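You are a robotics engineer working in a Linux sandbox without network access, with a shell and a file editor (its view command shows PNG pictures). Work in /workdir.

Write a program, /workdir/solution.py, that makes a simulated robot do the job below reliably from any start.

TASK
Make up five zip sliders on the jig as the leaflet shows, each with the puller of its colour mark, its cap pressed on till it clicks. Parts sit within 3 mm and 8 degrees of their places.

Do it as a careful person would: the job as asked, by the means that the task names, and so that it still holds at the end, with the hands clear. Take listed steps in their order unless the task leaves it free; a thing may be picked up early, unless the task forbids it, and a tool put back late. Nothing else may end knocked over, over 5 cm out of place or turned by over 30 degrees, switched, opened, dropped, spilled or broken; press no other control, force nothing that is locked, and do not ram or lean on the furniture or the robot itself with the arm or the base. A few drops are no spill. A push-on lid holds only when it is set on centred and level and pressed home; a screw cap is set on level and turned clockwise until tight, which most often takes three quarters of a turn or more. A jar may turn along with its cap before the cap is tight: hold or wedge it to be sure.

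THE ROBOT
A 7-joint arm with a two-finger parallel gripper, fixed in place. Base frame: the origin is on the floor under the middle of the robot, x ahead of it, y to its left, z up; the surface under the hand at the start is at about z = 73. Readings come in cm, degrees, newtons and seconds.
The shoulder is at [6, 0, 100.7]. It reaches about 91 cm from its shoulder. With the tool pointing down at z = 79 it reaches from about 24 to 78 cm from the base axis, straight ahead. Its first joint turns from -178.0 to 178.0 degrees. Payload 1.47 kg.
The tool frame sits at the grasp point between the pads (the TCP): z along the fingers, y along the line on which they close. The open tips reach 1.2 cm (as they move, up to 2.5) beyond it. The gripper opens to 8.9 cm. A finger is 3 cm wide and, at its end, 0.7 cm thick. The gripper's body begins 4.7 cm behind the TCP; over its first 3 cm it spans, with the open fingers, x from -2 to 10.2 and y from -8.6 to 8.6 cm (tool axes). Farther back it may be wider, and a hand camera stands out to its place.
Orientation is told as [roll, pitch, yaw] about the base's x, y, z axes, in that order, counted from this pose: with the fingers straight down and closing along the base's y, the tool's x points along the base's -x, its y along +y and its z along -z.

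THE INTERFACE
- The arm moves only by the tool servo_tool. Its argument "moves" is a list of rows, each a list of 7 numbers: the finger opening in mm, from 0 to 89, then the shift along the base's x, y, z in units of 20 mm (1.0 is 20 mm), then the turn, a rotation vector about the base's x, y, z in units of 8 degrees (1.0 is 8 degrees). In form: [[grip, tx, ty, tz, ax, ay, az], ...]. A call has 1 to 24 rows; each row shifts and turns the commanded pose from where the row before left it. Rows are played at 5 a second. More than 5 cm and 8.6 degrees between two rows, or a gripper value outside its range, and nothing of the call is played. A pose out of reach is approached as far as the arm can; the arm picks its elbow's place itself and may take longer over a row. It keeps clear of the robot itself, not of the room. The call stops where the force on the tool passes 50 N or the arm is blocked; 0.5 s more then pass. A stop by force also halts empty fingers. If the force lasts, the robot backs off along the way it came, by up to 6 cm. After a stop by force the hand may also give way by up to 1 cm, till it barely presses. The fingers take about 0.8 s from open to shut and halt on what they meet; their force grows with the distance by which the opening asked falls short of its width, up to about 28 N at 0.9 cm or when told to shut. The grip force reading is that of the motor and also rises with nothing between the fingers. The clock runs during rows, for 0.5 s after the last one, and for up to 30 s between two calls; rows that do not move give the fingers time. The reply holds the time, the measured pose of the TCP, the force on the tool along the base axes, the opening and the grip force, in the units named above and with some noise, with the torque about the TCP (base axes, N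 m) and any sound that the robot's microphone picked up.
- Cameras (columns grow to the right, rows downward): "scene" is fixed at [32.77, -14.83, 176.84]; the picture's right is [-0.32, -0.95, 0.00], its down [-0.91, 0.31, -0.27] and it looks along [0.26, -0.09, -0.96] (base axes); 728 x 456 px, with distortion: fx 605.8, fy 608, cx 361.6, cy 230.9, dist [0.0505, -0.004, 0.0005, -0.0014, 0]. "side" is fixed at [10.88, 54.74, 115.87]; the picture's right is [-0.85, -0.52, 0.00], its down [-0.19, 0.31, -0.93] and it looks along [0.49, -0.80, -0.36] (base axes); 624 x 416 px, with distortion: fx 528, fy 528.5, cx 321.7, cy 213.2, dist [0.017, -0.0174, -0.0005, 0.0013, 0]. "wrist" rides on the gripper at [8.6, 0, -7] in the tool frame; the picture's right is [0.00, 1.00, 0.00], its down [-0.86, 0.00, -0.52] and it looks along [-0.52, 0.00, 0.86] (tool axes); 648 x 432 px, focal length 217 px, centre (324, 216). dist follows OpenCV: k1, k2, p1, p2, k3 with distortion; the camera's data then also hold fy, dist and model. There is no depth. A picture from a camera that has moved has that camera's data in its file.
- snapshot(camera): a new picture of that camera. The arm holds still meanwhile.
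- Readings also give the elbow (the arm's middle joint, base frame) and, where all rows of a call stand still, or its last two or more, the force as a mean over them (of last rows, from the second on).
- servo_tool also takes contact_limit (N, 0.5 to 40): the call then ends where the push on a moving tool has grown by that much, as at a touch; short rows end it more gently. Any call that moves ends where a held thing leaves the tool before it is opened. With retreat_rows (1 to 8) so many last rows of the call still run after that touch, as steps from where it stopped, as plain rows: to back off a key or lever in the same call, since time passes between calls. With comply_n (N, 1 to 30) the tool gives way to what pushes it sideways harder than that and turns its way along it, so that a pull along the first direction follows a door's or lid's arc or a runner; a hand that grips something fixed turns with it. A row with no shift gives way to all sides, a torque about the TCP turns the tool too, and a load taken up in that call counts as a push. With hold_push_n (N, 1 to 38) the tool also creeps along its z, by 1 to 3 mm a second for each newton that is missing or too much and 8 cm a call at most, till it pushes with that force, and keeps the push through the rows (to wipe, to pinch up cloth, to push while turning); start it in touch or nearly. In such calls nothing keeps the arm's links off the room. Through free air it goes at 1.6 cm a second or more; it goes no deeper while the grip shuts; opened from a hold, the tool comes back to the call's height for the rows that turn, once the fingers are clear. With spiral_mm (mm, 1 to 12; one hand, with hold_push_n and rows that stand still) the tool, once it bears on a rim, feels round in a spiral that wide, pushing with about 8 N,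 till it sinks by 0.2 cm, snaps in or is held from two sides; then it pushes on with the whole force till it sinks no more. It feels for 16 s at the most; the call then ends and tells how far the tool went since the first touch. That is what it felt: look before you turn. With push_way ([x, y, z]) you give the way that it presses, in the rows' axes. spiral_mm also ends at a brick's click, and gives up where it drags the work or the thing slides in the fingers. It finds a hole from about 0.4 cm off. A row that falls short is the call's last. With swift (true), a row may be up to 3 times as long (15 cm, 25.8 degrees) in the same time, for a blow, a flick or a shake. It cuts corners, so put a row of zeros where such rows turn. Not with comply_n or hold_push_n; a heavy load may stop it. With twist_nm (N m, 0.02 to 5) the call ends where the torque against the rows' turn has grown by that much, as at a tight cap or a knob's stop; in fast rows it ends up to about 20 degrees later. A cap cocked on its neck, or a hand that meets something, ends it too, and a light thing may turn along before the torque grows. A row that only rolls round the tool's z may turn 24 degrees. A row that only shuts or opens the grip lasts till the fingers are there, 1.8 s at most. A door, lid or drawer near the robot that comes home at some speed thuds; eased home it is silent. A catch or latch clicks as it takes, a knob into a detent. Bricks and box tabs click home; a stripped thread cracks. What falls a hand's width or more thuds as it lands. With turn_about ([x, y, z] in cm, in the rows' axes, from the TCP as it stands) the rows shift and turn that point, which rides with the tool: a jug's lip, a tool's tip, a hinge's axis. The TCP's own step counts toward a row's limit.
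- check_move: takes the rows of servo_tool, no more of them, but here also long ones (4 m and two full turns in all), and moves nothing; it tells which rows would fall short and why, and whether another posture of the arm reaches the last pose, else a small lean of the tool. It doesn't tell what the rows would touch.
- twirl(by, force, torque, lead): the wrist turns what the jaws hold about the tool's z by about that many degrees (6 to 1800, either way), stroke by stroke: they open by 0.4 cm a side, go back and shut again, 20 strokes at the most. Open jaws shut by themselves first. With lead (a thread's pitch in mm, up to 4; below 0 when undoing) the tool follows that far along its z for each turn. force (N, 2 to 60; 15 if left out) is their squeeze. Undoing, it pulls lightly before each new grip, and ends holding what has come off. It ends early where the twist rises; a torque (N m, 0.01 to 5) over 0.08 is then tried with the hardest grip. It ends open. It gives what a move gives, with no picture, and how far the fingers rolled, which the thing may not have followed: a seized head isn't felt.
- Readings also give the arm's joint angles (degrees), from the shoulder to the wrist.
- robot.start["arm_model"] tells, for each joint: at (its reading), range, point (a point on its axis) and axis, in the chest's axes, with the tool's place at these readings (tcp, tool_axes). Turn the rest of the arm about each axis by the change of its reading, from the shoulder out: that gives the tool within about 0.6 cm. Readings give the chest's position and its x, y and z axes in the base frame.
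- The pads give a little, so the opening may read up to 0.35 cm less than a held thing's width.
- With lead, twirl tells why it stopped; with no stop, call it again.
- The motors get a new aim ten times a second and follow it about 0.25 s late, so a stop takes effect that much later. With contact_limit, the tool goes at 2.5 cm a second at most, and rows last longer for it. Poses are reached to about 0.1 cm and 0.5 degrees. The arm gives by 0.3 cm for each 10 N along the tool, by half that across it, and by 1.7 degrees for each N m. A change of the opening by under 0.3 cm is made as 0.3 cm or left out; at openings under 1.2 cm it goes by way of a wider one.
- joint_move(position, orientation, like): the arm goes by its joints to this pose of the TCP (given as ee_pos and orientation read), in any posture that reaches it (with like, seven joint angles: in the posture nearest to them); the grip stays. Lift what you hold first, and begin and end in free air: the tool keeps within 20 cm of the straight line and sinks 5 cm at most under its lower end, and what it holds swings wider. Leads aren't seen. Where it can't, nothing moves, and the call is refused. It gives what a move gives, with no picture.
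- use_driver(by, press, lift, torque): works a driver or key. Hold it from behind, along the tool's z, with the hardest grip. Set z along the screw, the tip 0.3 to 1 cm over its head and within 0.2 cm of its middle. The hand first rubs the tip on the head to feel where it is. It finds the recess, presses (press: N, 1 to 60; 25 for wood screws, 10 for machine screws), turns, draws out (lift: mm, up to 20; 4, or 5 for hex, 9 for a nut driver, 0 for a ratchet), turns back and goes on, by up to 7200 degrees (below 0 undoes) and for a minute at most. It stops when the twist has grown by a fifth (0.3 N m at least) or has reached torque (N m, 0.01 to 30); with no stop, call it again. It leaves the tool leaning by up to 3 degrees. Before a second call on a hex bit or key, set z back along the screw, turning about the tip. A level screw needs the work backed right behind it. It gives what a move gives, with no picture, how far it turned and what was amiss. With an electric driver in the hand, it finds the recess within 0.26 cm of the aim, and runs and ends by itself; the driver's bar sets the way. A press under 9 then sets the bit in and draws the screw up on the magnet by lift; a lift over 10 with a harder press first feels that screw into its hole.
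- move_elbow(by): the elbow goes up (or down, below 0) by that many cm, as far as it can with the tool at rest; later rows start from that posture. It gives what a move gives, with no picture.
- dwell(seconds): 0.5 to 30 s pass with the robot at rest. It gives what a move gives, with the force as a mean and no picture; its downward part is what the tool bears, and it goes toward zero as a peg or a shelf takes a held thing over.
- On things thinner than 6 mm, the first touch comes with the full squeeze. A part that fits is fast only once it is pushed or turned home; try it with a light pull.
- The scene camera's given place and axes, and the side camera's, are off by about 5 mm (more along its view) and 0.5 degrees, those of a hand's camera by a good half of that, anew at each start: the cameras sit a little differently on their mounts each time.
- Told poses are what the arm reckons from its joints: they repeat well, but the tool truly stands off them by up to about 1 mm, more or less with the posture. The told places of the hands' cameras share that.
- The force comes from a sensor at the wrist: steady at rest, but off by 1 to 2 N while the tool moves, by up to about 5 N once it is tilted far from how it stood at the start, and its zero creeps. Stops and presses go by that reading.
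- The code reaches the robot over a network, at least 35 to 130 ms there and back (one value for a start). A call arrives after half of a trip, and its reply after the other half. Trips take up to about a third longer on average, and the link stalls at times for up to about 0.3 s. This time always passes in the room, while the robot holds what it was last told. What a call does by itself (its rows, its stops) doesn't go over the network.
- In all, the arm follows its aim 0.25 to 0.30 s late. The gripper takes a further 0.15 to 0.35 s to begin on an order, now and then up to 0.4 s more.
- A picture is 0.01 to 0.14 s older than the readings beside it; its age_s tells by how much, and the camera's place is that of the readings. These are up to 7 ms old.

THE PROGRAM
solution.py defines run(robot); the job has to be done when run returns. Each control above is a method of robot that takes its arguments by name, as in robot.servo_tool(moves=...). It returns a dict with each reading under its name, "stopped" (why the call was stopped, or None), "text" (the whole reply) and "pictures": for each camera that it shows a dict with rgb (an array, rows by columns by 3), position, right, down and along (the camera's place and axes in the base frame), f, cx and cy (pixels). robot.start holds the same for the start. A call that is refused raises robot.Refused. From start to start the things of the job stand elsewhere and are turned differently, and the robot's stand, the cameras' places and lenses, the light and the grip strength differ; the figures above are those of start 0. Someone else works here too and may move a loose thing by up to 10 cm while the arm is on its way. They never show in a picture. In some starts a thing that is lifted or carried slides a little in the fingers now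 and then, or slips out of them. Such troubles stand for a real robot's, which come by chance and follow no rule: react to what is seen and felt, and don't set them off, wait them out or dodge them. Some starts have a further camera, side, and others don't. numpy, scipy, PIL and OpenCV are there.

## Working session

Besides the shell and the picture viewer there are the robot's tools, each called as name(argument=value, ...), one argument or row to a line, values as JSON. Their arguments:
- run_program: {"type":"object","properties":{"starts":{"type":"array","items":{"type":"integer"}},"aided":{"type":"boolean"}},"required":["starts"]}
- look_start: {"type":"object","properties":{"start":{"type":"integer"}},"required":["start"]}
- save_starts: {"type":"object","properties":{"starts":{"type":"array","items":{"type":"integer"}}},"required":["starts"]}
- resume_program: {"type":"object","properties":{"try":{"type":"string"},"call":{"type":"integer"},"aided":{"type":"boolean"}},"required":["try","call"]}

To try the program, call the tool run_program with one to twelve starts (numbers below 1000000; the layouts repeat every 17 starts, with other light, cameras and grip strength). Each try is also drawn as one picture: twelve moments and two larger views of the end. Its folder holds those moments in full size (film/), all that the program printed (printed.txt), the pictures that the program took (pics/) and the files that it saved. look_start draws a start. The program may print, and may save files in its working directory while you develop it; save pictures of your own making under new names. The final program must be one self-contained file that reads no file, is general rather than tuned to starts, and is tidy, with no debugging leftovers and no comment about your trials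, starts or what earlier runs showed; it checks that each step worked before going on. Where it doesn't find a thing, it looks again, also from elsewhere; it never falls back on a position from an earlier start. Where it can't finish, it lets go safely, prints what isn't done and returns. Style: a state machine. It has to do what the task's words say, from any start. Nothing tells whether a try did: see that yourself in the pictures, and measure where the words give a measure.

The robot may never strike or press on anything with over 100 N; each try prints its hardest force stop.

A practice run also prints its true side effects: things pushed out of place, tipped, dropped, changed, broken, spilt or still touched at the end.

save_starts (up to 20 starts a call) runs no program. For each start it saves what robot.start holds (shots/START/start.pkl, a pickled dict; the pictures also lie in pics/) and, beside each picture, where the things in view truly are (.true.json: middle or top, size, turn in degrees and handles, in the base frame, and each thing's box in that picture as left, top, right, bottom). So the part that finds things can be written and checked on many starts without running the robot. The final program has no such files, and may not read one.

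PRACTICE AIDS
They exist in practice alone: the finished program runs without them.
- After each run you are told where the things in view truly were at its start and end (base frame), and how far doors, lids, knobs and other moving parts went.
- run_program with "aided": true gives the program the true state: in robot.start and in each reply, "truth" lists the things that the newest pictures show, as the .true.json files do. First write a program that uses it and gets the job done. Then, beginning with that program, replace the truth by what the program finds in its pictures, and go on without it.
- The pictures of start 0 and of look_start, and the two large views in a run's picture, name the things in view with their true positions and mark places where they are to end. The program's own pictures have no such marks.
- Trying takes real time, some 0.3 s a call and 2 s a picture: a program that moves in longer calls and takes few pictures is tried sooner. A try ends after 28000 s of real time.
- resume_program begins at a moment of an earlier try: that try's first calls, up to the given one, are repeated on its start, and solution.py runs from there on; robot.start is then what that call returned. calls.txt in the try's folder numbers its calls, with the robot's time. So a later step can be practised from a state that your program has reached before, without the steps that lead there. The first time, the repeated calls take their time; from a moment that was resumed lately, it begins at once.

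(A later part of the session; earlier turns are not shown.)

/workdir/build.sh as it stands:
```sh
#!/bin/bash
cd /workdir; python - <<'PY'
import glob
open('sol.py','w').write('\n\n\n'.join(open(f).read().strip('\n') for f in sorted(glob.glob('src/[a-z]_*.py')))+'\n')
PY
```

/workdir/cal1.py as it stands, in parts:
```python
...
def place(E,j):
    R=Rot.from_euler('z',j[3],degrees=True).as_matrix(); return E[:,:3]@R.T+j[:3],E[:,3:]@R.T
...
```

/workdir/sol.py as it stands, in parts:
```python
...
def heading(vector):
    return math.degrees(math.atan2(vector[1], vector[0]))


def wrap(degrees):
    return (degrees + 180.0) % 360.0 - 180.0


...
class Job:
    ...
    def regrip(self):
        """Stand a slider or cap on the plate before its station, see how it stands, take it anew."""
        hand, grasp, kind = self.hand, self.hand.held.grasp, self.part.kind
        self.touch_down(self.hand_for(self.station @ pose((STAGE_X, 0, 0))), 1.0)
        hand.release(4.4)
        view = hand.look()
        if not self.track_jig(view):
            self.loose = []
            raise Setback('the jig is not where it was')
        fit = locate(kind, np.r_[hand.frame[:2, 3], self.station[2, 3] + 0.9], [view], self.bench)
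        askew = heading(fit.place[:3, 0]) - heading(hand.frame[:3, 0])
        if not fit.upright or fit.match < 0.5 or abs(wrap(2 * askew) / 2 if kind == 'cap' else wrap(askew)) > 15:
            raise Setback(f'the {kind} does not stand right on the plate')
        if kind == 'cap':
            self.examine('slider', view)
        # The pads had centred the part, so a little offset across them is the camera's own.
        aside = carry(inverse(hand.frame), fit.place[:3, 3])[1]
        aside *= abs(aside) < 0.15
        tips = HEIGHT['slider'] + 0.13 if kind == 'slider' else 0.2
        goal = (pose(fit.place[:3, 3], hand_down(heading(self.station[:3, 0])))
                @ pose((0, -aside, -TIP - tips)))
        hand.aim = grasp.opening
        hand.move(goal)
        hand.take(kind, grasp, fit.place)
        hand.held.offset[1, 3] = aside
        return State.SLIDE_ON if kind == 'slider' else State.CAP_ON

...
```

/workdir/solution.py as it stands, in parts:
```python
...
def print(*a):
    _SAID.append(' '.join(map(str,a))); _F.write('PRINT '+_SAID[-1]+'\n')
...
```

```bash
cd /workdir && cat src/g_hand.py src/d_find.py src/e_bench.py
```

```text
# ---------------------------------------------------------------- the hand

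class Setback(Exception):
    """A step did not work out."""


@dataclass
class Held:
    """A part in the fingers: its pose in the tool's frame and the opening that it keeps."""
    kind: str
    grasp: Grasp
    offset: np.ndarray
    width: float


class Hand:
    """The arm, the gripper and the wrist camera, with what they last reported."""

    STILL = np.zeros(6)

    def __init__(self, robot):
        self.robot = robot
        self.mount = np.eye(4)
        self.aim = WIDE_OPEN
        self.held = None
        self.snapped = False
        self.note(robot.start)
        self.commanded = self.frame

    def note(self, reply):
        self.frame = pose(reply['ee_pos'], turn('xyz', reply['orientation']) @ hand_down(180))
        self.opening, self.joints = reply['opening'], reply['joint angles']
        self.snapped |= any(sound in str(reply.get('heard')) for sound in ('snap', 'click'))
        return reply['stopped']

    def play(self, rows, **options):
        """Play rows of a shift and a turn; tells whether a touch that was asked for ended them."""
        for first in range(0, len(rows), 24):
            moves = [[10.0 * self.aim, *(row / (2, 2, 2, 8, 8, 8)).tolist()]
                     for row in rows[first:first + 24]]
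            stopped = self.note(self.robot.servo_tool(moves=moves, **options))
            if self.held and self.opening < 0.5 * self.held.width:
                kind, self.held, self.commanded = self.held.kind, None, self.frame
                raise Setback(f'the {kind} slipped out of the fingers')
            if stopped and options:
                return True
            if stopped:
                self.commanded = self.frame
                raise Setback(stopped)
        return False

    def move(self, goal, step=4.0, rest=0, **options):
        start, self.commanded = self.commanded, goal
        frames = path(start, goal, step)
        rows = [np.r_[b[:3, 3] - a[:3, 3],
                      Rotation.from_matrix(b[:3, :3] @ a[:3, :3].T).as_rotvec(degrees=True)]
                for a, b in zip(frames, frames[1:])]
        touched = self.play(rows + [self.STILL] * rest, **options)
        if touched:
            way = unit(goal[:3, 3] - start[:3, 3])
            self.commanded = pose(way * (way @ (self.frame - goal)[:3, 3])) @ goal
        return touched

    def go(self, goal, tolerance=0.3):
        """Go straight to a pose and correct what is left; the arm's own scatter only by half."""
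        for attempt in range(4):
            miss = distance(self.frame, goal)
            if miss < tolerance and distance(self.commanded, goal) < 0.2:
                return
            if attempt:
                frames = path(self.commanded, self.frame, miss / 4)
                self.commanded = frames[-1 if miss > 0.25 else len(frames) // 2]
            self.move(goal, rest=1)
        if distance(self.frame, goal) > 0.5:
            self.commanded = self.frame
            raise Setback('a pose is out of reach')

    def feel(self, goal, step, force):
        """Creep toward a pose; tells whether something was met on the way."""
        return self.move(goal, step, contact_limit=force)

    def jaws(self, opening):
        self.aim = min(opening, WIDE_OPEN)
        if abs(self.opening - self.aim) > 0.12:
            self.play([self.STILL] * 2)

    def take(self, kind, grasp, place):
        """Shut the fingers on a part that lies at a pose, and reckon how it then sits in them."""
        self.jaws(0.0)
        if not 0.6 * grasp.grip.width < self.opening < grasp.opening - 0.15:
            raise Setback(f'the fingers did not shut on the {kind}')
        offset = inverse(self.frame) @ place
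        middle = carry(offset, grasp.grip.section.mean(0)) * (1, 0, 1)
        closing = offset[:3, grasp.grip.axis]
        rotation = align(closing * np.sign(closing[1]), (0, 1, 0)) @ offset[:3, :3]
        if kind == 'cap' and rotation[0, 0] < -0.9:
            rotation = rotation @ turn('z', 180)
        offset = pose(middle - rotation @ grasp.grip.section.mean(0), rotation)
        self.held = Held(kind, grasp, offset, self.opening)

    def release(self, opening):
        self.held = None
        self.jaws(opening)

    def press(self, force):
        """Push along the tool; tells whether something snapped."""
        self.snapped = False
        self.play([self.STILL] * 12, hold_push_n=force)
        self.commanded = raised(self.commanded, self.frame[2, 3] - self.commanded[2, 3])
        return self.snapped

    def stroke(self, shift, force):
        """Slide the finger tips along while they press on something."""
        self.move(pose(shift) @ self.commanded, 0.5, hold_push_n=force)
        self.commanded = self.frame

    def points(self, opening):
        """The outside of the hand, as it is and at another opening, and of what it holds."""
        points = [hand_points(self.opening), hand_points(opening)]
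        if self.held:
            points.append(carry(self.held.offset, BODIES[self.held.kind][::5]))
        return np.vstack(points)

    def twisted(self):
        """Whether the elbow has wandered far aside or the wrist has flipped."""
        return abs(self.joints[2]) > 45 or abs(self.joints[4]) > 100 or self.joints[5] < 5

    def unfold(self):
        """Draw up and back, then take the working posture: elbow up and the camera outward."""
        ahead = bearing(self.frame[:3, 3])
        place = SHOULDER + turn('z', ahead) @ (39, 0, 1)
        if self.frame[2, 3] < place[2] - 8:
            self.move(raised(self.commanded, 6))
            self.move(pose(place, self.frame[:3, :3]))
        self.note(self.robot.joint_move(position=place.tolist(), orientation=[0, 0, wrap(ahead + 180)],
                                        like=[ahead, 0, 0, 105, 0, 70, 0]))
        self.commanded = self.frame

    def look(self):
        picture = self.robot.snapshot(camera='wrist')['pictures']['wrist']
        return View(picture, self.frame, self.opening, self.mount)
# ---------------------------------------------------------------- finding things

def plan_grid(frame, half_x, half_y, scale):
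    """Places on a frame's xy plane, scale to the cm: rows run along x and columns along y."""
    xs, ys = (np.arange(-half, half, 1 / scale) for half in (half_x, half_y))
    return carry(frame, lattice(xs, ys, [0])).reshape(len(xs), len(ys), 3)


def disc(diameter):
    size = int(diameter) | 1
    return cv2.getStructuringElement(cv2.MORPH_ELLIPSE, (size, size))


def chroma(rgb):
    """Colour without brightness: red against green, and yellow against blue."""
    red, green, blue = np.moveaxis(np.log(rgb + 12), -1, 0)
    return np.stack([(red - green) * 0.87, (red + green) / 2 - blue], -1)


def woodiness(rgb):
    return np.clip(np.log((rgb[..., 0] + 12) / (rgb[..., 2] + 12)) / 0.4, 0, 1)


def blobs(mask, least):
    count, labels, stats, _ = cv2.connectedComponentsWithStats(np.uint8(mask))
    return [labels == k for k in range(1, count) if stats[k, cv2.CC_STAT_AREA] >= least]


def long_axis(points):
    """The frame of the smallest rectangle round some places, with x along its longer side."""
    (x, y), (a, b), degrees = cv2.minAreaRect(np.float32(points[:, :2]))
    return pose((x, y, points[0, 2]), turn('z', degrees + (90 if b > a else 0))), max(a, b), min(a, b)


def find_jig(view):
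    """The jig, as a grey plate amid wood that has the marks and tongues; None if not seen."""
    scale = 3
    grid = plan_grid(pose((58, 0, TABLE_Z + BOARD_HEIGHT + PLATE_HEIGHT)), 42, 66, scale)
    rgb, seen = view.flatten(grid)
    wood = np.float32(np.where(seen, woodiness(rgb), 0.5))
    patch, guesses = plan_grid(pose(), 19, 19, scale), []
    for yaw in range(-90, 90, 3):
        beyond = (abs(patch @ turn('z', yaw))[..., :2] - PLATE_HALF).max(-1)
        plate, rim = beyond < 0, (beyond >= 0) & (beyond < 3)
        _, score, _, (column, row) = cv2.minMaxLoc(
            cv2.filter2D(wood, -1, np.float32(rim / rim.sum() - plate / plate.sum())))
        guesses.append((score, yaw, row, column))
    _, yaw, row, column = max(guesses)
    fits = [refine(JIG, pose(grid[row, column], turn('z', yaw + half_turn)), [view],
                   LEVEL_ANY_HEIGHT, (6, 5, 4, 3, 2, 2)) for half_turn in (0, 180)]
    best = max(fits, key=lambda fit: match(JIG, fit, [view]))
    return best if match(JIG, best, [view]) > 0.45 else None


def find_board(views, jig):
    grid = plan_grid(jig @ pose((0, 0, -PLATE_HEIGHT)), 26, 60, 3)
    flat = [view.flatten(grid) for view in views]
    wood = sum(woodiness(rgb) * seen for rgb, seen in flat) > 0.6 * sum(seen for _, seen in flat)
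    wood = cv2.morphologyEx(np.uint8(wood), cv2.MORPH_OPEN, np.ones((7, 7), np.uint8))
    near_jig = np.linalg.norm(grid - jig[:3, 3], axis=-1) < 20
    frame = long_axis(grid[max(blobs(wood, 1), key=lambda blob: (blob & near_jig).sum())])[0]
    frame = frame @ pose(rotation=turn('z', 90 if frame[:3, 1] @ jig[:3, 0] > 0 else -90))
    return refine(BOARD, frame, views, LEVEL, (8, 6, 4, 3, 2))


def find_leaflet(view, board):
    """The middle of the leaflet's lower edge, with x pointing away from the board, or None."""
    grid = plan_grid(board @ pose((24, 0, LEAFLET_FOOT - BOARD_HEIGHT)), 11, 45, 4)
    rgb, seen = view.flatten(grid)
    metal = np.minimum(rgb[..., 0], rgb[..., 2])
    paper = np.uint8(seen & (metal > 1.45 * np.median(metal[2:8][seen[2:8]])))
    paper = cv2.morphologyEx(paper, cv2.MORPH_CLOSE, disc(3))
    sheets = blobs(cv2.morphologyEx(paper, cv2.MORPH_OPEN, np.ones((9, 15), np.uint8)), 1500)
    if not sheets:
        return None
    sheet = max(sheets, key=np.sum)
    columns = np.flatnonzero(sheet.any(0))
    front = grid[sheet.argmax(0)[columns], columns]
    front = front[abs((front - np.median(front, 0)) @ board[:3, 0]) < 2.5]
    dx, dy, x, y = cv2.fitLine(np.float32(front[:, :2]), cv2.DIST_L1, 0, 0.01, 0.01).ravel()
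    inward = np.array([dy, -dx, 0]) * np.sign(np.array([dy, -dx]) @ board[:2, 0])
    front = front[abs((front - (x, y, 0)) @ inward) < 0.5]
    guess = pose((front[0] + front[-1]) / 2, turn('z', heading(inward)))
    return refine(LEAFLET, guess, [view], LEVEL, (8, 6, 4, 3, 2))


@dataclass
class Bench:
    """Where the fixtures stand, and so how high the ground is at any place."""
    jig: np.ndarray
    board: np.ndarray
    leaflet: np.ndarray
    fitted: list = field(default_factory=lambda: [{} for _ in STATION_Y])

    def station(self, number):
        return self.jig @ pose((0, STATION_Y[number], 0))

    def missing(self):
        """The parts still to be fitted, as (kind, station), in the leaflet's order."""
        return [(kind, k) for kind in KINDS for k, parts in enumerate(self.fitted) if kind not in parts]

    def tongue_in(self, fit):
        """The number of the station whose tongue is inside a slider, or None."""
        for number, parts in enumerate(self.fitted):
            place = inverse(self.station(number)) @ fit.place
            if (fit.kind == 'slider' and not parts and fit.upright and abs(heading(place[:3, 0])) < 25
                    and TONGUE_TIP - HALF['slider'][0] < place[0, 3] < 0 and abs(place[1, 3]) < 0.7):
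                return number
        return None

    def marks(self):
        return self.jig @ pose((MARK_X[0], 0, 0)), MARK_X[1] - MARK_X[0], PLATE_HALF[1]

    def fitted_blocks(self, number, kinds=KINDS):
        """The boxes round the parts on a station, whose poses are kept in the station's frame."""
        return [(self.station(number) @ place @ pose((0, 0, HEIGHT[kind])), *HALF[kind])
                for kind, place in self.fitted[number].items() if kind in kinds]

    def assemblies(self):
        lugs = [(self.station(k) @ parts['slider'] @ pose((0, 0, LUG_TOP)), 1.0, 0.25)
                for k, parts in enumerate(self.fitted) if 'slider' in parts]
        return [block for k in range(len(STATION_Y)) for block in self.fitted_blocks(k)] + lugs

    def tongues(self):
        tongue = pose(((BAR_FRONT + TONGUE_TIP) / 2, 0, TONGUE_HEIGHT))
        return [(self.station(k) @ tongue, (BAR_FRONT - TONGUE_TIP) / 2, TONGUE_HALF)
                for k in range(len(STATION_Y))]

    def blocks(self):
        """Boxes as (frame on the top face, half length, half width)."""
        bar = self.jig @ pose(((BAR_FRONT + BAR_REAR) / 2, 0, BAR_HEIGHT))
        return ([(self.board, *BOARD_HALF), (self.jig, *PLATE_HALF),
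                 (bar, (BAR_REAR - BAR_FRONT) / 2, PLATE_HALF[1]), *self.tongues()]
                + [(self.board @ pose((x, RAIL_Y, RAIL_HEIGHT)), *RAIL_HALF) for x in RAIL_X])

    def bare(self, view):
        """A picture with the tongues and the fitted parts left out."""
        return view.without(self.tongues(), TONGUE_HEIGHT, 0.2).without(self.assemblies(), 1.0, 0.25)

    def height(self, points, margin=0.0, extra=()):
        points = np.asarray(points, float)
        top = np.full(points.shape[:-1], self.board[2, 3] - BOARD_HEIGHT)
        local = carry(inverse(self.leaflet), points)
        behind = local[..., 0] + margin
        top = np.where((behind > 0) & (abs(local[..., 1]) < LEAFLET_HALF + 0.3 + margin),
                       top + LEAFLET_FOOT + 0.1 + LEAFLET_SLOPE * np.minimum(behind, 16), top)
        plan = points[..., :2].reshape(-1, 2)
        middle, spread = (plan.min(0) + plan.max(0)) / 2, np.linalg.norm(np.ptp(plan, axis=0)) / 2
        for block in [*self.blocks(), *extra]:
            if within(block, middle, spread + margin):
                top = np.where(within(block, points, margin), np.maximum(top, block[0][2, 3]), top)
        return top


def within(block, points, margin=0.0):
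    frame, half_x, half_y = block
    local = (points[..., :2] - frame[:2, 3]) @ frame[:2, :2]
    return (abs(local[..., 0]) < half_x + margin) & (abs(local[..., 1]) < half_y + margin)


def ground_picture(view, bench, region, scale):
    """A region as seen from above: its places, their colours, and where the ground is in view."""
    grid = plan_grid(*region, scale)
    grid[..., 2] = np.minimum(bench.height(grid), bench.jig[2, 3] + BAR_HEIGHT)
    rgb, seen = view.flatten(grid)
    behind, beside, _ = np.moveaxis(carry(inverse(bench.leaflet), grid), -1, 0)
    seen &= (behind < -0.5) | (abs(beside) > 40 + 1.5 * behind)
    return grid, cv2.GaussianBlur(rgb, (0, 0), 0.8), seen


def ground_colours(bench, grid, colour, seen):
    """The usual colours of the board and of the mat, as far as they are in view."""
    board, plate = (within(block, grid) for block in bench.blocks()[:2])
    return [np.median(colour[side], 0) for side in (seen & board & ~plate, seen & ~board)
            if side.sum() > 500]


def spots(view, grid, mask, scale, areas):
    """The patches of a mask as (place, area), taken to stand a little above the ground.

    The areas are the least and the most for one part; a larger patch is two or three that touch.
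    """
    mask = cv2.morphologyEx(np.uint8(mask), cv2.MORPH_OPEN, disc(3))
    found = []
    for blob in blobs(cv2.morphologyEx(mask, cv2.MORPH_CLOSE, disc(5)), areas[0] * scale ** 2):
        points = grid[blob]
        count = math.ceil(len(points) / scale ** 2 / areas[1])
        if count <= 3:
            for piece in np.array_split(points[np.argsort(points @ long_axis(points)[0][:3, 0])], count):
                place = piece.mean(0)
                found.append((place + (view.eye - place) * 0.9 / (view.eye[2] - place[2]),
                              len(piece) / scale ** 2))
    return found


def metal_spots(view, bench, region, ignore):
    """Patches of bare metal on the mat, the board or the jig."""
    scale = 8
    grid, rgb, seen = ground_picture(bench.bare(view), bench, region, scale)
    _, plate, bar = bench.blocks()[:3]
    for block in ignore:
        seen &= ~within(block, grid, 0.7)
    shine, colour = np.log(np.minimum(rgb[..., 0], rgb[..., 2]) + 12), chroma(rgb)
    behind_bar = within(bar, grid + (view.eye - grid) * (bar[0][2, 3] - grid[..., 2:])
                        / (view.eye[2] - grid[..., 2:]), 0.4)
    metal = seen & ~within(plate, grid, 0.7) & ~behind_bar
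    for usual in ground_colours(bench, grid, colour, seen):
        metal &= colour @ usual < 0.62 * usual @ usual
    metal &= cv2.morphologyEx(shine, cv2.MORPH_TOPHAT, disc(3.6 * scale)) > 0.2
    for face in (within(plate, grid, -0.3) & ~within(bar, grid, 0.7), within(bar, grid, -0.3)):
        plain = face & seen & ~within(bench.marks(), grid, 0.3)
        floor = cv2.erode(np.where(plain, shine, 9).astype(np.float32), disc(3.2 * scale))
        floor = cv2.dilate(np.where(plain, floor, 0).astype(np.float32), disc(3.6 * scale))
        metal |= face & seen & (floor > 0) & (shine > floor + 0.35)
        if plain.any():
            tint = colour - np.median(colour[plain], 0)
            metal |= plain & (tint[..., 1] > 0.14) & (tint[..., 0] < 0.05)
    return spots(view, grid, metal, scale, (0.45, 13))


def colour_of(points, views):
    """The colour at some places, from the view in which glare washes it out least."""
    seen = [view.flatten(points[None]) for view in views]
    return max((np.median(chroma(rgb[clear]), 0) for rgb, clear in seen if clear.mean() > 0.5),
               key=np.linalg.norm, default=np.zeros(2))


def mark_colours(views, bench):
    patch = lattice(np.mean(MARK_X) + np.linspace(-0.3, 0.3, 3), np.linspace(-1, 1, 5), [0])
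    return np.array([colour_of(carry(bench.station(k), patch), views) for k in range(len(STATION_Y))])


def likest(colour, marks):
    """Which mark a colour is most like, by hue."""
    return np.argmax(unit(colour * (2.5, 1)) @ unit(marks * (2.5, 1)).T, -1)


def puller_spots(view, bench, region, marks, number):
    """Patches of one mark's colour, other than the mark itself."""
    scale = 6
    grid, rgb, seen = ground_picture(view, bench, region, scale)
    colour = chroma(rgb)
    mask = seen & (likest(colour, marks) == number) & (rgb.max(2) > 30)
    mask &= ~within((bench.station(number) @ pose((np.mean(MARK_X), 0, 0)), 0.9, 1.9), grid)
    for usual in [np.zeros(2), *ground_colours(bench, grid, colour, seen)]:
        gap = marks[number] - usual
        mask &= (colour - usual) @ gap > 0.4 * gap @ gap
    return spots(view, grid, mask, scale, (2.0, 18))


# ---------------------------------------------------------------- a close look at a part

@dataclass
class Fit:
    kind: str
    place: np.ndarray
    flat: bool
    merit: float
    match: float

    @property
    def middle(self):
        return carry(self.place, (0, 0, HEIGHT[self.kind] / 2))

    @property
    def upright(self):
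        return self.flat and self.place[2, 2] > 0.9

    def block(self):
        points = carry(self.place, BODIES[self.kind])
        frame, length, width = long_axis(points)
        frame[2, 3] = points[:, 2].max()
        return frame, length / 2, width / 2


# How a part may lie on level ground, with the span of headings that then look different.
WAYS_TO_LIE = {'slider': [(np.eye(3), 360), (turn('x', 180), 360)]
               + [(turn('xy', (side * roll, pitch)), 360) for side in (1, -1)
                  for roll, pitch in ((90, 9), (143, 5))]
               + [(turn('y', pitch), 360) for pitch in (90, -90, 138, -138)],
               'puller': [(np.eye(3), 360)],
               'cap': [(np.eye(3), 180), (turn('x', 180), 180), (turn('y', 90), 90)]}


def resting(kind, rotation, middle, ground):
    """The pose of a part with its middle over a place and its lowest point on the ground."""
    points = BODIES[kind] @ rotation.T
    return pose((*(middle[:2] - (points.min(0) + points.max(0))[:2] / 2), ground - points[:, 2].min()),
                rotation)


def stances(kind, near, bench):
    """How a part may rest near a place, as (lean, height of the ground, freedom of the fit)."""
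    ring = np.array([turn('z', a)[:, 0] for a in range(0, 360, 15)])
    around = np.concatenate([near + share * ring * (3.0 if kind == 'puller' else 1.9)
                             for share in (0.5, 1.0)])
    ground = np.minimum(bench.height(around, 0, bench.assemblies()), bench.jig[2, 3] + 2.5)
    levels = np.unique(ground.round(2))
    found = [(np.eye(3), level, LEVEL) for level in levels]
    if len(levels) > 1:
        hinge = unit(np.cross((ground - ground.mean()) @ (around - near), UP))
        found += [(spin(hinge * tilt), levels[0], ANY_POSE)
                  for tilt in ((10, 20) if kind == 'puller' else (16, 30, 44))]
        found += [(spin(hinge * 10), level, ANY_POSE) for level in levels[1:-1]]
    return found


def slopes(view, kind):
    """Which way the picture brightens at each pixel, scaled to under one."""
    image = np.log(view.metal + 12) if kind != 'puller' else -np.linalg.norm(chroma(view.rgb), axis=2)
    slope = np.stack(np.gradient(cv2.GaussianBlur(image, (0, 0), 1.6))[::-1], -1)
    return slope / (np.linalg.norm(slope, axis=2, keepdims=True) + 0.05)


def locate(kind, near, views, bench):
    """The pose of a part near a place: a coarse search of ways to rest, the best then refined."""
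    shape = SHAPES[kind]
    shifts = lattice(*[np.linspace(-1.35, 1.35, 19)] * 2, [0])
    views = [bench.bare(view) for view in views]
    images = [(view, slopes(view, kind), view.project(near + shifts) - view.project(near))
              for view in views]

    def best_shift(guess):
        score = np.zeros(len(shifts))
        for view, slope, move in images:
            pixels, normals, shiny, plain = view.expect(shape, guess)
            weight = plain if kind == 'puller' else shiny
            lit = abs(weight) > 0.02
            if lit.any():
                rise = (view.sample(slope, pixels[lit] + move[:, None]) * normals[lit]).sum(2)
                score += (abs(rise) if kind == 'puller' else rise) @ weight[lit] - 0.2 * abs(weight).sum()
        return score.max(), pose(shifts[score.argmax()]) @ guess

    guesses = []
    for (lying, span), (lean, level, freedom) in itertools.product(WAYS_TO_LIE[kind],
                                                                   stances(kind, near, bench)):
        turns = [best_shift(resting(kind, lean @ turn('z', yaw) @ lying, near, level))
                 for yaw in range(0, span, 6 if kind == 'puller' else 12)]
        turns.sort(key=lambda guess: -guess[0])
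        guesses += [(score, guess, freedom) for score, guess in turns[:4 if kind == 'puller' else 2]]
    least = max(guess[0] for guess in guesses)
    fits = []
    for score, guess, freedom in guesses:
        if score >= least - 0.5 * abs(least):
            flat = freedom != ANY_POSE and (kind != 'slider' or guess[2, 2] > 0.99)
            place = refine(shape, guess, views, LEVEL if flat else ANY_POSE)
            shown, expected = support(shape, place, views)
            merit = shown - 0.4 * expected + flat * max(0.7, 0.08 * expected)
            fits.append(Fit(kind, place, flat, merit, shown / expected))
    return max(fits, key=lambda fit: fit.merit)


def hollowness(place, side, views):
    """How much darker the upper half of a cap's side wall is than the lower: high if it is open."""
    outward = place[:3, 1] * side
    view = max(views, key=lambda view: unit(view.eye - place[:3, 3]) @ outward)
    wall = lattice(np.linspace(0.15, 0.8, 14), [HALF['cap'][1] * side], np.linspace(-0.7, 0.7, 12))
    rgb, _ = view.flatten(carry(place, wall[:, ::-1]).reshape(14, 12, 3))
    light = np.log(rgb.mean((1, 2)) + 8)
    return (np.maximum.accumulate(light) - light).max()
```

```bash
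cd /workdir && python - <<'PY'
p='src/h_job.py'
s=open(p).read()
old="""        askew = heading(fit.place[:3, 0]) - heading(hand.frame[:3, 0])
        if not fit.upright or fit.match < 0.5 or abs(wrap(2 * askew) / 2 if kind == 'cap' else wrap(askew)) > 15:
"""
new="""        ends = 2 if kind == 'cap' else 1
        askew = wrap(ends * (heading(fit.place[:3, 0]) - heading(hand.frame[:3, 0]))) / ends
        if not fit.upright or fit.match < 0.5 or abs(askew) > 15:
"""
assert s.count(old)==1
open(p,'w').write(s.replace(old,new))
PY
./build.sh; cp sol.py solution.py; python -c "import solution; print('ok')"; grep -n "truth\|open(\|pickle\|imwrite\|savez" solution.py; awk 'length>110' solution.py | wc -l; cat src/f_plan.py
```

```text
ok
0
# ---------------------------------------------------------------- planning for the hand

def attitude(frame):
    """A tool's facing, kept within half a turn of the arm's bearing, and its lean as a vector."""
    lean = unit(np.cross(-UP, frame[:3, 2])) * angle(-UP, frame[:3, 2])
    ahead = bearing(frame[:3, 3])
    return ahead + wrap(heading(spin(-lean) @ frame[:3, 0]) - ahead), lean


def path(start, end, step):
    """Poses along a straight line, turning the way that the wrist can."""
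    (facing_a, lean_a), (facing_b, lean_b) = attitude(start), attitude(end)
    shift = end[:3, 3] - start[:3, 3]
    sweep = abs(facing_b - facing_a) + np.linalg.norm(lean_b - lean_a)
    count = max(1, math.ceil(max(np.linalg.norm(shift) / step, sweep / 8.2)))
    return [pose(start[:3, 3] + shift * share, spin(lean_a + (lean_b - lean_a) * share)
                 @ hand_down(facing_a + (facing_b - facing_a) * share))
            for share in np.linspace(0, 1, count + 1)]


def raised(frame, by):
    return pose((0, 0, by)) @ frame


def reachable(frame):
    """Whether the arm gets to a pose with its elbow up and its wrist neither straight nor flipped."""
    way = frame[:3, 2]
    flange = frame[:3, 3] - WRIST_BEHIND * way - SHOULDER
    outward = forearm = unit(flange * (1, 1, 0))
    for _ in range(3):
        aside = unit(forearm - way * (forearm @ way))
        reach = flange - WRIST_ASIDE * aside
        span = np.linalg.norm(reach)
        if span < 20 or aside @ outward < 0.1:
            return False
        corner = math.acos(min(1.0, (FOREARM ** 2 + span ** 2 - UPPER_ARM ** 2) / (2 * FOREARM * span)))
        slope = math.asin(reach[2] / span) - corner - math.radians(FOREARM_DIP)
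        forearm = unit(reach * (1, 1, 0)) * math.cos(slope) + UP * math.sin(slope)
    roll = attitude(frame)[0] - bearing(frame[:3, 3])
    roll += wrap(-heading([frame[:3, 0] @ aside, frame[:3, 0] @ np.cross(way, aside)]) - roll)
    return span < ARM_REACH and angle(forearm, way) > WRIST_BEND and abs(roll) < WRIST_TURN


def finger_points(opening):
    tip, inner = tip_length(opening), opening / 2
    across = np.linspace(-PAD_HALF, PAD_HALF, 7)
    finger = np.vstack([lattice(across, inner + np.array([0, 0.35, 0.7]), [tip]),
                        lattice(across[::3], [inner, inner + 0.7], [tip - 0.6]),
                        lattice(across[::3], [inner + 1.35], [tip - 1.4])])
    return np.vstack([finger, finger * (1, -1, 1)])


def hand_points(opening):
    """Points on the outside of the fingers, knuckles, body, camera and wrist."""
    knuckle = max(5.3, opening / 2 + 4.2)
    return np.vstack([finger_points(opening),
                      lattice([-1.6, 1.6], np.array([-1, 1]) * (opening / 2 + 2.2), [-1.0]),
                      lattice([-2.5, 0, 2.5], np.linspace(-knuckle, knuckle, 9), [-3.7]),
                      lattice([6, 8.5, 11], [-2.5, 0, 2.5], [-4.8, -9]),
                      lattice([-5.5], np.linspace(-3, 3, 5), [-8, -10, -12]),
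                      lattice([-5, 0, 5], [-5, 0, 5], [-12, -16, -20, -25])])


def clearance(points, bench, obstacles, margin=0.4):
    """How far points stay above the bench and the parts on it."""
    return (points[..., 2] - bench.height(points, margin, [*bench.assemblies(), *obstacles])).min(-1)


def route(start, goal, points, bench, obstacles):
    """The ends of the lowest way across, over two poses, on which the hand's points stay clear."""
    level = min(start[2, 3], goal[2, 3])
    while True:
        ends = [raised(frame, max(0, level - frame[2, 3])) for frame in (start, goal)]
        swept = np.concatenate([carry(frame, points) for frame in path(*ends, 1.0)])
        lack = HEADROOM - clearance(swept, bench, obstacles, 0.9)
        if lack <= 0:
            return ends
        level += max(lack, 0.3)


def viewpoint(target, offset, facing, pitch, bench, obstacles):
    """A clear pose in reach with the camera at about an offset, along the facing, from a target."""
    outward, across, _ = turn('z', bearing(target)).T
    for lean, shift in ((0, 0), (8, 0), (-6, 1.5), (8, -1), (-12, 3), (16, -1), (-18, 5), (16, -3), (24, -3),
                        (-24, 7), (24, -6)):
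        rotation = spin(-lean * across) @ hand_down(facing, pitch)
        eye = target + turn('z', facing) @ offset + shift * outward
        frame = pose(eye - rotation @ CAMERA, rotation)
        room = clearance(carry(frame, hand_points(WIDE_OPEN)), bench, obstacles, 0.9)
        frame = raised(frame, max(0, HEADROOM + 0.1 - room))
        if reachable(frame):
            break
    return frame


@dataclass(eq=False)
class Grip:
    """A way to take a part: the part's axis along which the pads close, and what they bear on."""
    axis: int
    width: float
    section: np.ndarray
    deepest: float
    cost: float = 0.0

    def face(self, side):
        return self.section + np.eye(3)[self.axis] * side * self.width / 2


BY_LUGS = Grip(1, 0.48, lattice(np.add.outer(LUG_X, [-0.15, 0.15]).ravel(), [0],
                                np.linspace(1.15, 1.65, 6)), 0.3)
BY_WAIST = Grip(1, 2.5, lattice([-0.8, -0.56, -0.32], [0], np.linspace(0.1, 0.9, 7)), 0.35, 0.3)
BY_LENGTH = Grip(0, 3.2, lattice([0], [-0.3, 0, 0.3], np.linspace(0.1, 0.9, 7)), 0.35, 0.6)
BY_FACES = Grip(2, LUG_TOP, lattice(LUG_X, [-0.15, 0, 0.15], [LUG_TOP / 2]), 0.4, 0.8)
BY_EDGES = Grip(1, 1.6, lattice(np.linspace(-1.2, 1.2, 5), [0], np.linspace(0.1, 0.37, 5)), 0.17)
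BY_HEAD, BY_TAIL = (Grip(1, 1.6, BY_EDGES.section * (0.4, 1, 1) + (x, 0, 0), 0.17, 0.8) for x in (-1.7, 1.7))
BY_TIPS = Grip(0, 5.3, lattice([0], [-0.35, 0, 0.35], np.linspace(0.1, 0.37, 5)), 0.17, 1.0)
BY_SIDES = Grip(1, 1.0, lattice(np.linspace(-1, 1, 5), [0], np.linspace(0.1, 0.7, 7)), 0.22)
BY_ENDS = Grip(0, 2.44, lattice([0], [-0.3, 0, 0.3], np.linspace(0.1, 0.8, 8)), 0.35, 0.3)
GRIPS = {'slider': [BY_LUGS, BY_WAIST, BY_LENGTH, BY_FACES],
         'puller': [BY_EDGES, BY_HEAD, BY_TAIL, BY_TIPS],
         'cap': [BY_SIDES, BY_ENDS]}


@dataclass
class Grasp:
    grip: Grip
    frame: np.ndarray
    opening: float

    @property
    def before(self):
        return self.frame @ pose((0, 0, -2.2))


def grasp_along(fit, grip, rotation, room, slides, bench, obstacles):
    """The best place for the hand at one attitude, as (cost, grasp); None if there is none."""
    middle = carry(fit.place, grip.section.mean(0))
    faces = [carry(fit.place, grip.face(side)) for side in (1, -1)]
    bulk = np.vstack(faces) if grip is BY_LUGS else carry(fit.place, BODIES[fit.kind])
    opening = max(2 * abs((bulk - middle) @ rotation[:, 1]).max() + room, 1.3)
    offsets = lattice(slides, [0], grip.deepest - np.arange(0, 0.55, 0.05))
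    tip = tip_length(grip.width)
    places = middle + (offsets - (0, 0, tip)) @ rotation.T
    points = places[:, None] + np.vstack([finger_points(grip.width), finger_points(opening)]) @ rotation.T
    free = clearance(points, bench, obstacles, room / 8) > 0.055
    if grip is BY_LUGS:
        local = carry(inverse(fit.place), points)
        over = (abs(local[..., :2]) < np.add(HALF['slider'], 0.2)).all(-1)
        free &= ~(over & (local[..., 2] < HEIGHT['slider'] + 0.09)).any(1)
    share = np.ones(len(places))
    for face in faces:
        local = (face - places[:, None]) @ rotation
        on_pad = (abs(local[..., 0]) < PAD_HALF - 0.05) & (local[..., 2] < tip - 0.1)
        share = np.minimum(share, on_pad.mean(1))
    costs = 3 * (1 - share) + 0.25 * abs(offsets[:, 0]) + 0.3 * (grip.deepest - offsets[:, 2])
    costs[~free | (share < 0.25)] = np.inf
    body = hand_points(opening)[len(finger_points(opening)):]
    for k in np.argsort(costs)[:min(4, np.isfinite(costs).sum())]:
        grasp = Grasp(grip, pose(places[k], rotation), opening)
        if all(reachable(frame) and clearance(carry(frame, body), bench, obstacles) > 0.5
               and clearance(carry(frame, finger_points(opening)), bench, obstacles, room / 8) > 0
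               for frame in (grasp.frame, grasp.before)):
            return costs[k], grasp
    return None


def best_grasp(fit, options, bench, obstacles):
    """The cheapest of (cost, grip, rotation, room between the pads, slides along them)."""
    best, least = None, np.inf
    for cost, grip, rotation, room, slides in sorted(options, key=lambda option: option[0]):
        if cost < least and reachable(pose(fit.middle - (TIP + 1) * rotation[:, 2], rotation)):
            found = grasp_along(fit, grip, rotation, room, slides, bench, obstacles)
            if found and cost + found[0] < least:
                least, best = cost + found[0], found[1]
    return best


def fitting_grasp(fit, bench, obstacles):
    """A level grasp of an upright part, from which it can go straight onto the jig."""
    facing = heading(fit.place[:3, 0])
    facings = [facing, facing + 180] if fit.kind == 'cap' else [facing]
    options = [(abs(wrap(f - bearing(fit.middle))) / 300 + 0.5 / room, GRIPS[fit.kind][0], hand_down(f),
                room, [0, -0.3, 0.3]) for f in facings for room in (1.2, 0.8)]
    return best_grasp(fit, options, bench, obstacles)


def moving_grasp(fit, bench, obstacles, shunned):
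    """Any grasp good enough to carry a part to a clear place, unlike the shunned ones if it can be."""

    def options(pitches, skews, twists, rooms, slides):
        for grip, sense in itertools.product(GRIPS[fit.kind], (1, -1)):
            closing = fit.place[:3, grip.axis] * sense
            if abs(closing[2]) > 0.7:
                continue
            facing = heading(np.cross(UP, closing))
            square = hand_down(facing) @ turn('x', -math.degrees(math.asin(closing[2])))
            turns = lattice(skews, pitches, twists)
            for (skew, _, twist), rotation in zip(turns, square @ turn('XYZ', turns)):
                way = rotation[:, 2]
                askew = math.degrees(math.acos(min(1.0, abs(way @ fit.place[:3, :3]).max())))
                cost = ((skew / 16) ** 2 + (twist / 16) ** 2 + (askew / 40) ** 2 + (angle(way, -UP) / 45) ** 2
                        + abs(wrap(facing - bearing(fit.middle))) / 300 + grip.cost
                        + sum(2 * (old.grip is grip) + (angle(old.frame[:3, 2], way) < 6) for old in shunned))
                yield from ((cost + 0.6 / room, grip, rotation, room, slides) for room in rooms)

    coarse = options(range(-24, 41, 8), range(-30, 31, 10), range(-24, 25, 12), (1.2, 0.7),
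                     np.linspace(-1.5, 1.5, 9))
    fine = options(range(-24, 41, 4), (0,), range(-36, 37, 2), (0.5,), np.linspace(-1.5, 1.5, 31))
    return best_grasp(fit, coarse, bench, obstacles) or best_grasp(fit, fine, bench, obstacles)


def rolling_grasp(fit, underside, bench, obstacles):
    """A grasp near the pads' rear corner; pitching the hand then turns a part's underside down."""
    options = []
    for grip, sense in itertools.product(GRIPS[fit.kind], (1, -1)):
        closing = fit.place[:3, grip.axis] * sense
        forward = np.cross(closing, UP)
        if grip is BY_LUGS or max(abs(closing[2]), abs(closing @ underside), forward @ underside) > 0.35:
            continue
        facing = heading(forward)
        best = np.clip(ROLL_PITCH + 24 - angle(underside, -UP), -24, -4)
        for pitch in np.arange(best, 1, 6):
            rotation = hand_down(facing, pitch) @ turn('x', math.degrees(math.asin(closing[2])))
            cost = (pitch - best) / 20 + grip.axis + abs(wrap(facing - bearing(fit.middle))) / 300
            options.append((cost, grip, rotation, 1.2, [1.0] if fit.kind == 'cap' else [0.6, 0.9]))
    return best_grasp(fit, options, bench, obstacles)


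def dragging_stroke(fit, bench, obstacles):
    """The poses between which shut fingers, pressed on its top, draw a part into the open; or None."""
    body = carry(fit.place, BODIES[fit.kind][::3])
    floor, height = body[:, 2].min(), body[:, 2].max()
    top = np.r_[body[body[:, 2] > height - 0.15, :2].mean(0), height]
    shifts = np.array([[turn('z', a) @ (length, 0, 0) for length in np.arange(0.6, 10, 0.4)]
                       for a in range(0, 360, 10)])
    around = fit.middle + shifts[:, :, None] + lattice(*[np.linspace(-2.7, 2.7, 7)] * 2, [0])
    room = (abs(bench.height(around, 0, [*bench.assemblies(), *obstacles]) - floor) < 0.25).mean(2)
    merit = room - 0.02 * abs(np.linalg.norm(shifts, axis=2) - 4)
    lack = (min(clearance(body, bench, obstacles, -0.25), 0)
            - clearance(body + shifts[:, :, None], bench, obstacles, -0.25))
    merit -= 2 * np.maximum.accumulate(np.maximum(lack - 0.1, 0), 1)
    best, stroke = 0.0, None
    for by, slide in itertools.product((0, 30, -30, 60, -60, 90, -90), (0, -0.7, 0.7, -1.4, 1.4)):
        start = pose(top, hand_down(bearing(top) + by)) @ pose((slide, 0, -TIP))
        hand = carry(start, hand_points(0))
        if reachable(start) and clearance(hand, bench, obstacles, 0.1) > 0.05:
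            free = clearance(hand + shifts[:, :, None], bench, obstacles, 0.1) > 0.05
            merits = np.where(np.minimum.accumulate(free, 1), merit - 0.1 * abs(slide), 0)[:, 4:]
            end = pose(shifts[:, 4:].reshape(-1, 3)[merits.argmax()]) @ start
            if merits.max() > best and reachable(end):
                best, stroke = merits.max(), (start, end)
    return stroke


def clear_places(near, bench, obstacles):
    """Level places with room all round and in easy reach: the nearest first, and the mat last."""
    places = plan_grid(bench.board, BOARD_HALF[0] + 10, BOARD_HALF[1] + 8, 0.5).reshape(-1, 3)
    reach = np.linalg.norm(places[:, :2] - SHOULDER[:2], axis=1)
    places = places[(reach > 38) & (reach < 60)]
    around = places[:, None] + lattice(*[np.linspace(-4.5, 4.5, 10)] * 2, [0])
    ground = bench.height(around, 0.2, [*bench.assemblies(), *obstacles])
    places[:, 2] = ground.max(1)
    level = (np.ptp(ground, axis=1) < 0.05) & (places[:, 2] < bench.board[2, 3] + 0.05)
    return sorted(places[level], key=lambda place: apart(place, near) - 15 * place[2])


def putting_pose(held, rolling, near, bench, obstacles):
    """The pose in which the hand sets a held part down at a clear place, flat or rolled over."""
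    part = carry(held.offset, BODIES[held.kind])
    fingers = finger_points(held.grasp.grip.width)
    up = max((side * held.offset[:3, k] for k in range(3) for side in (1, -1)
              if k != held.grasp.grip.axis), key=lambda way: way @ held.grasp.frame[2, :3])
    level = math.degrees(math.atan2(up[0], -up[2]))

    def fall(pitch):
        heights = [(points @ hand_down(0, pitch)[2]).min() for points in (part, fingers)]
        return max(heights[0] - heights[1], 0) + abs(pitch - level) / 60

    pitch = ROLL_PITCH if rolling else min(np.clip(np.arange(-24, 25, 4) + level, -25, 45), key=fall)
    for place in clear_places(near, bench, obstacles):
        ahead = bearing(place)

        def awkward(facing):
            off = wrap(heading(hand_down(facing, pitch) @ held.offset[:3, 0]) - ahead)
            return (facing - ahead) ** 2 + 1.2 * (wrap(2 * off) / 2 if held.kind == 'cap' else off) ** 2

        facings = ahead + (np.array([-90, 90]) if rolling else np.arange(-100, 101, 10))
        for facing in sorted(facings, key=awkward):
            rotation = hand_down(facing, pitch)
            lowest = (np.vstack([part, fingers]) @ rotation[2]).min()
            middle = rotation @ part.mean(0)
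            frame = pose(place - (middle[0], middle[1], lowest), rotation)
            body = hand_points(held.grasp.opening)[len(fingers):]
            if reachable(frame) and clearance(carry(frame, body), bench, obstacles) > 0.5:
                return frame
    return None
```

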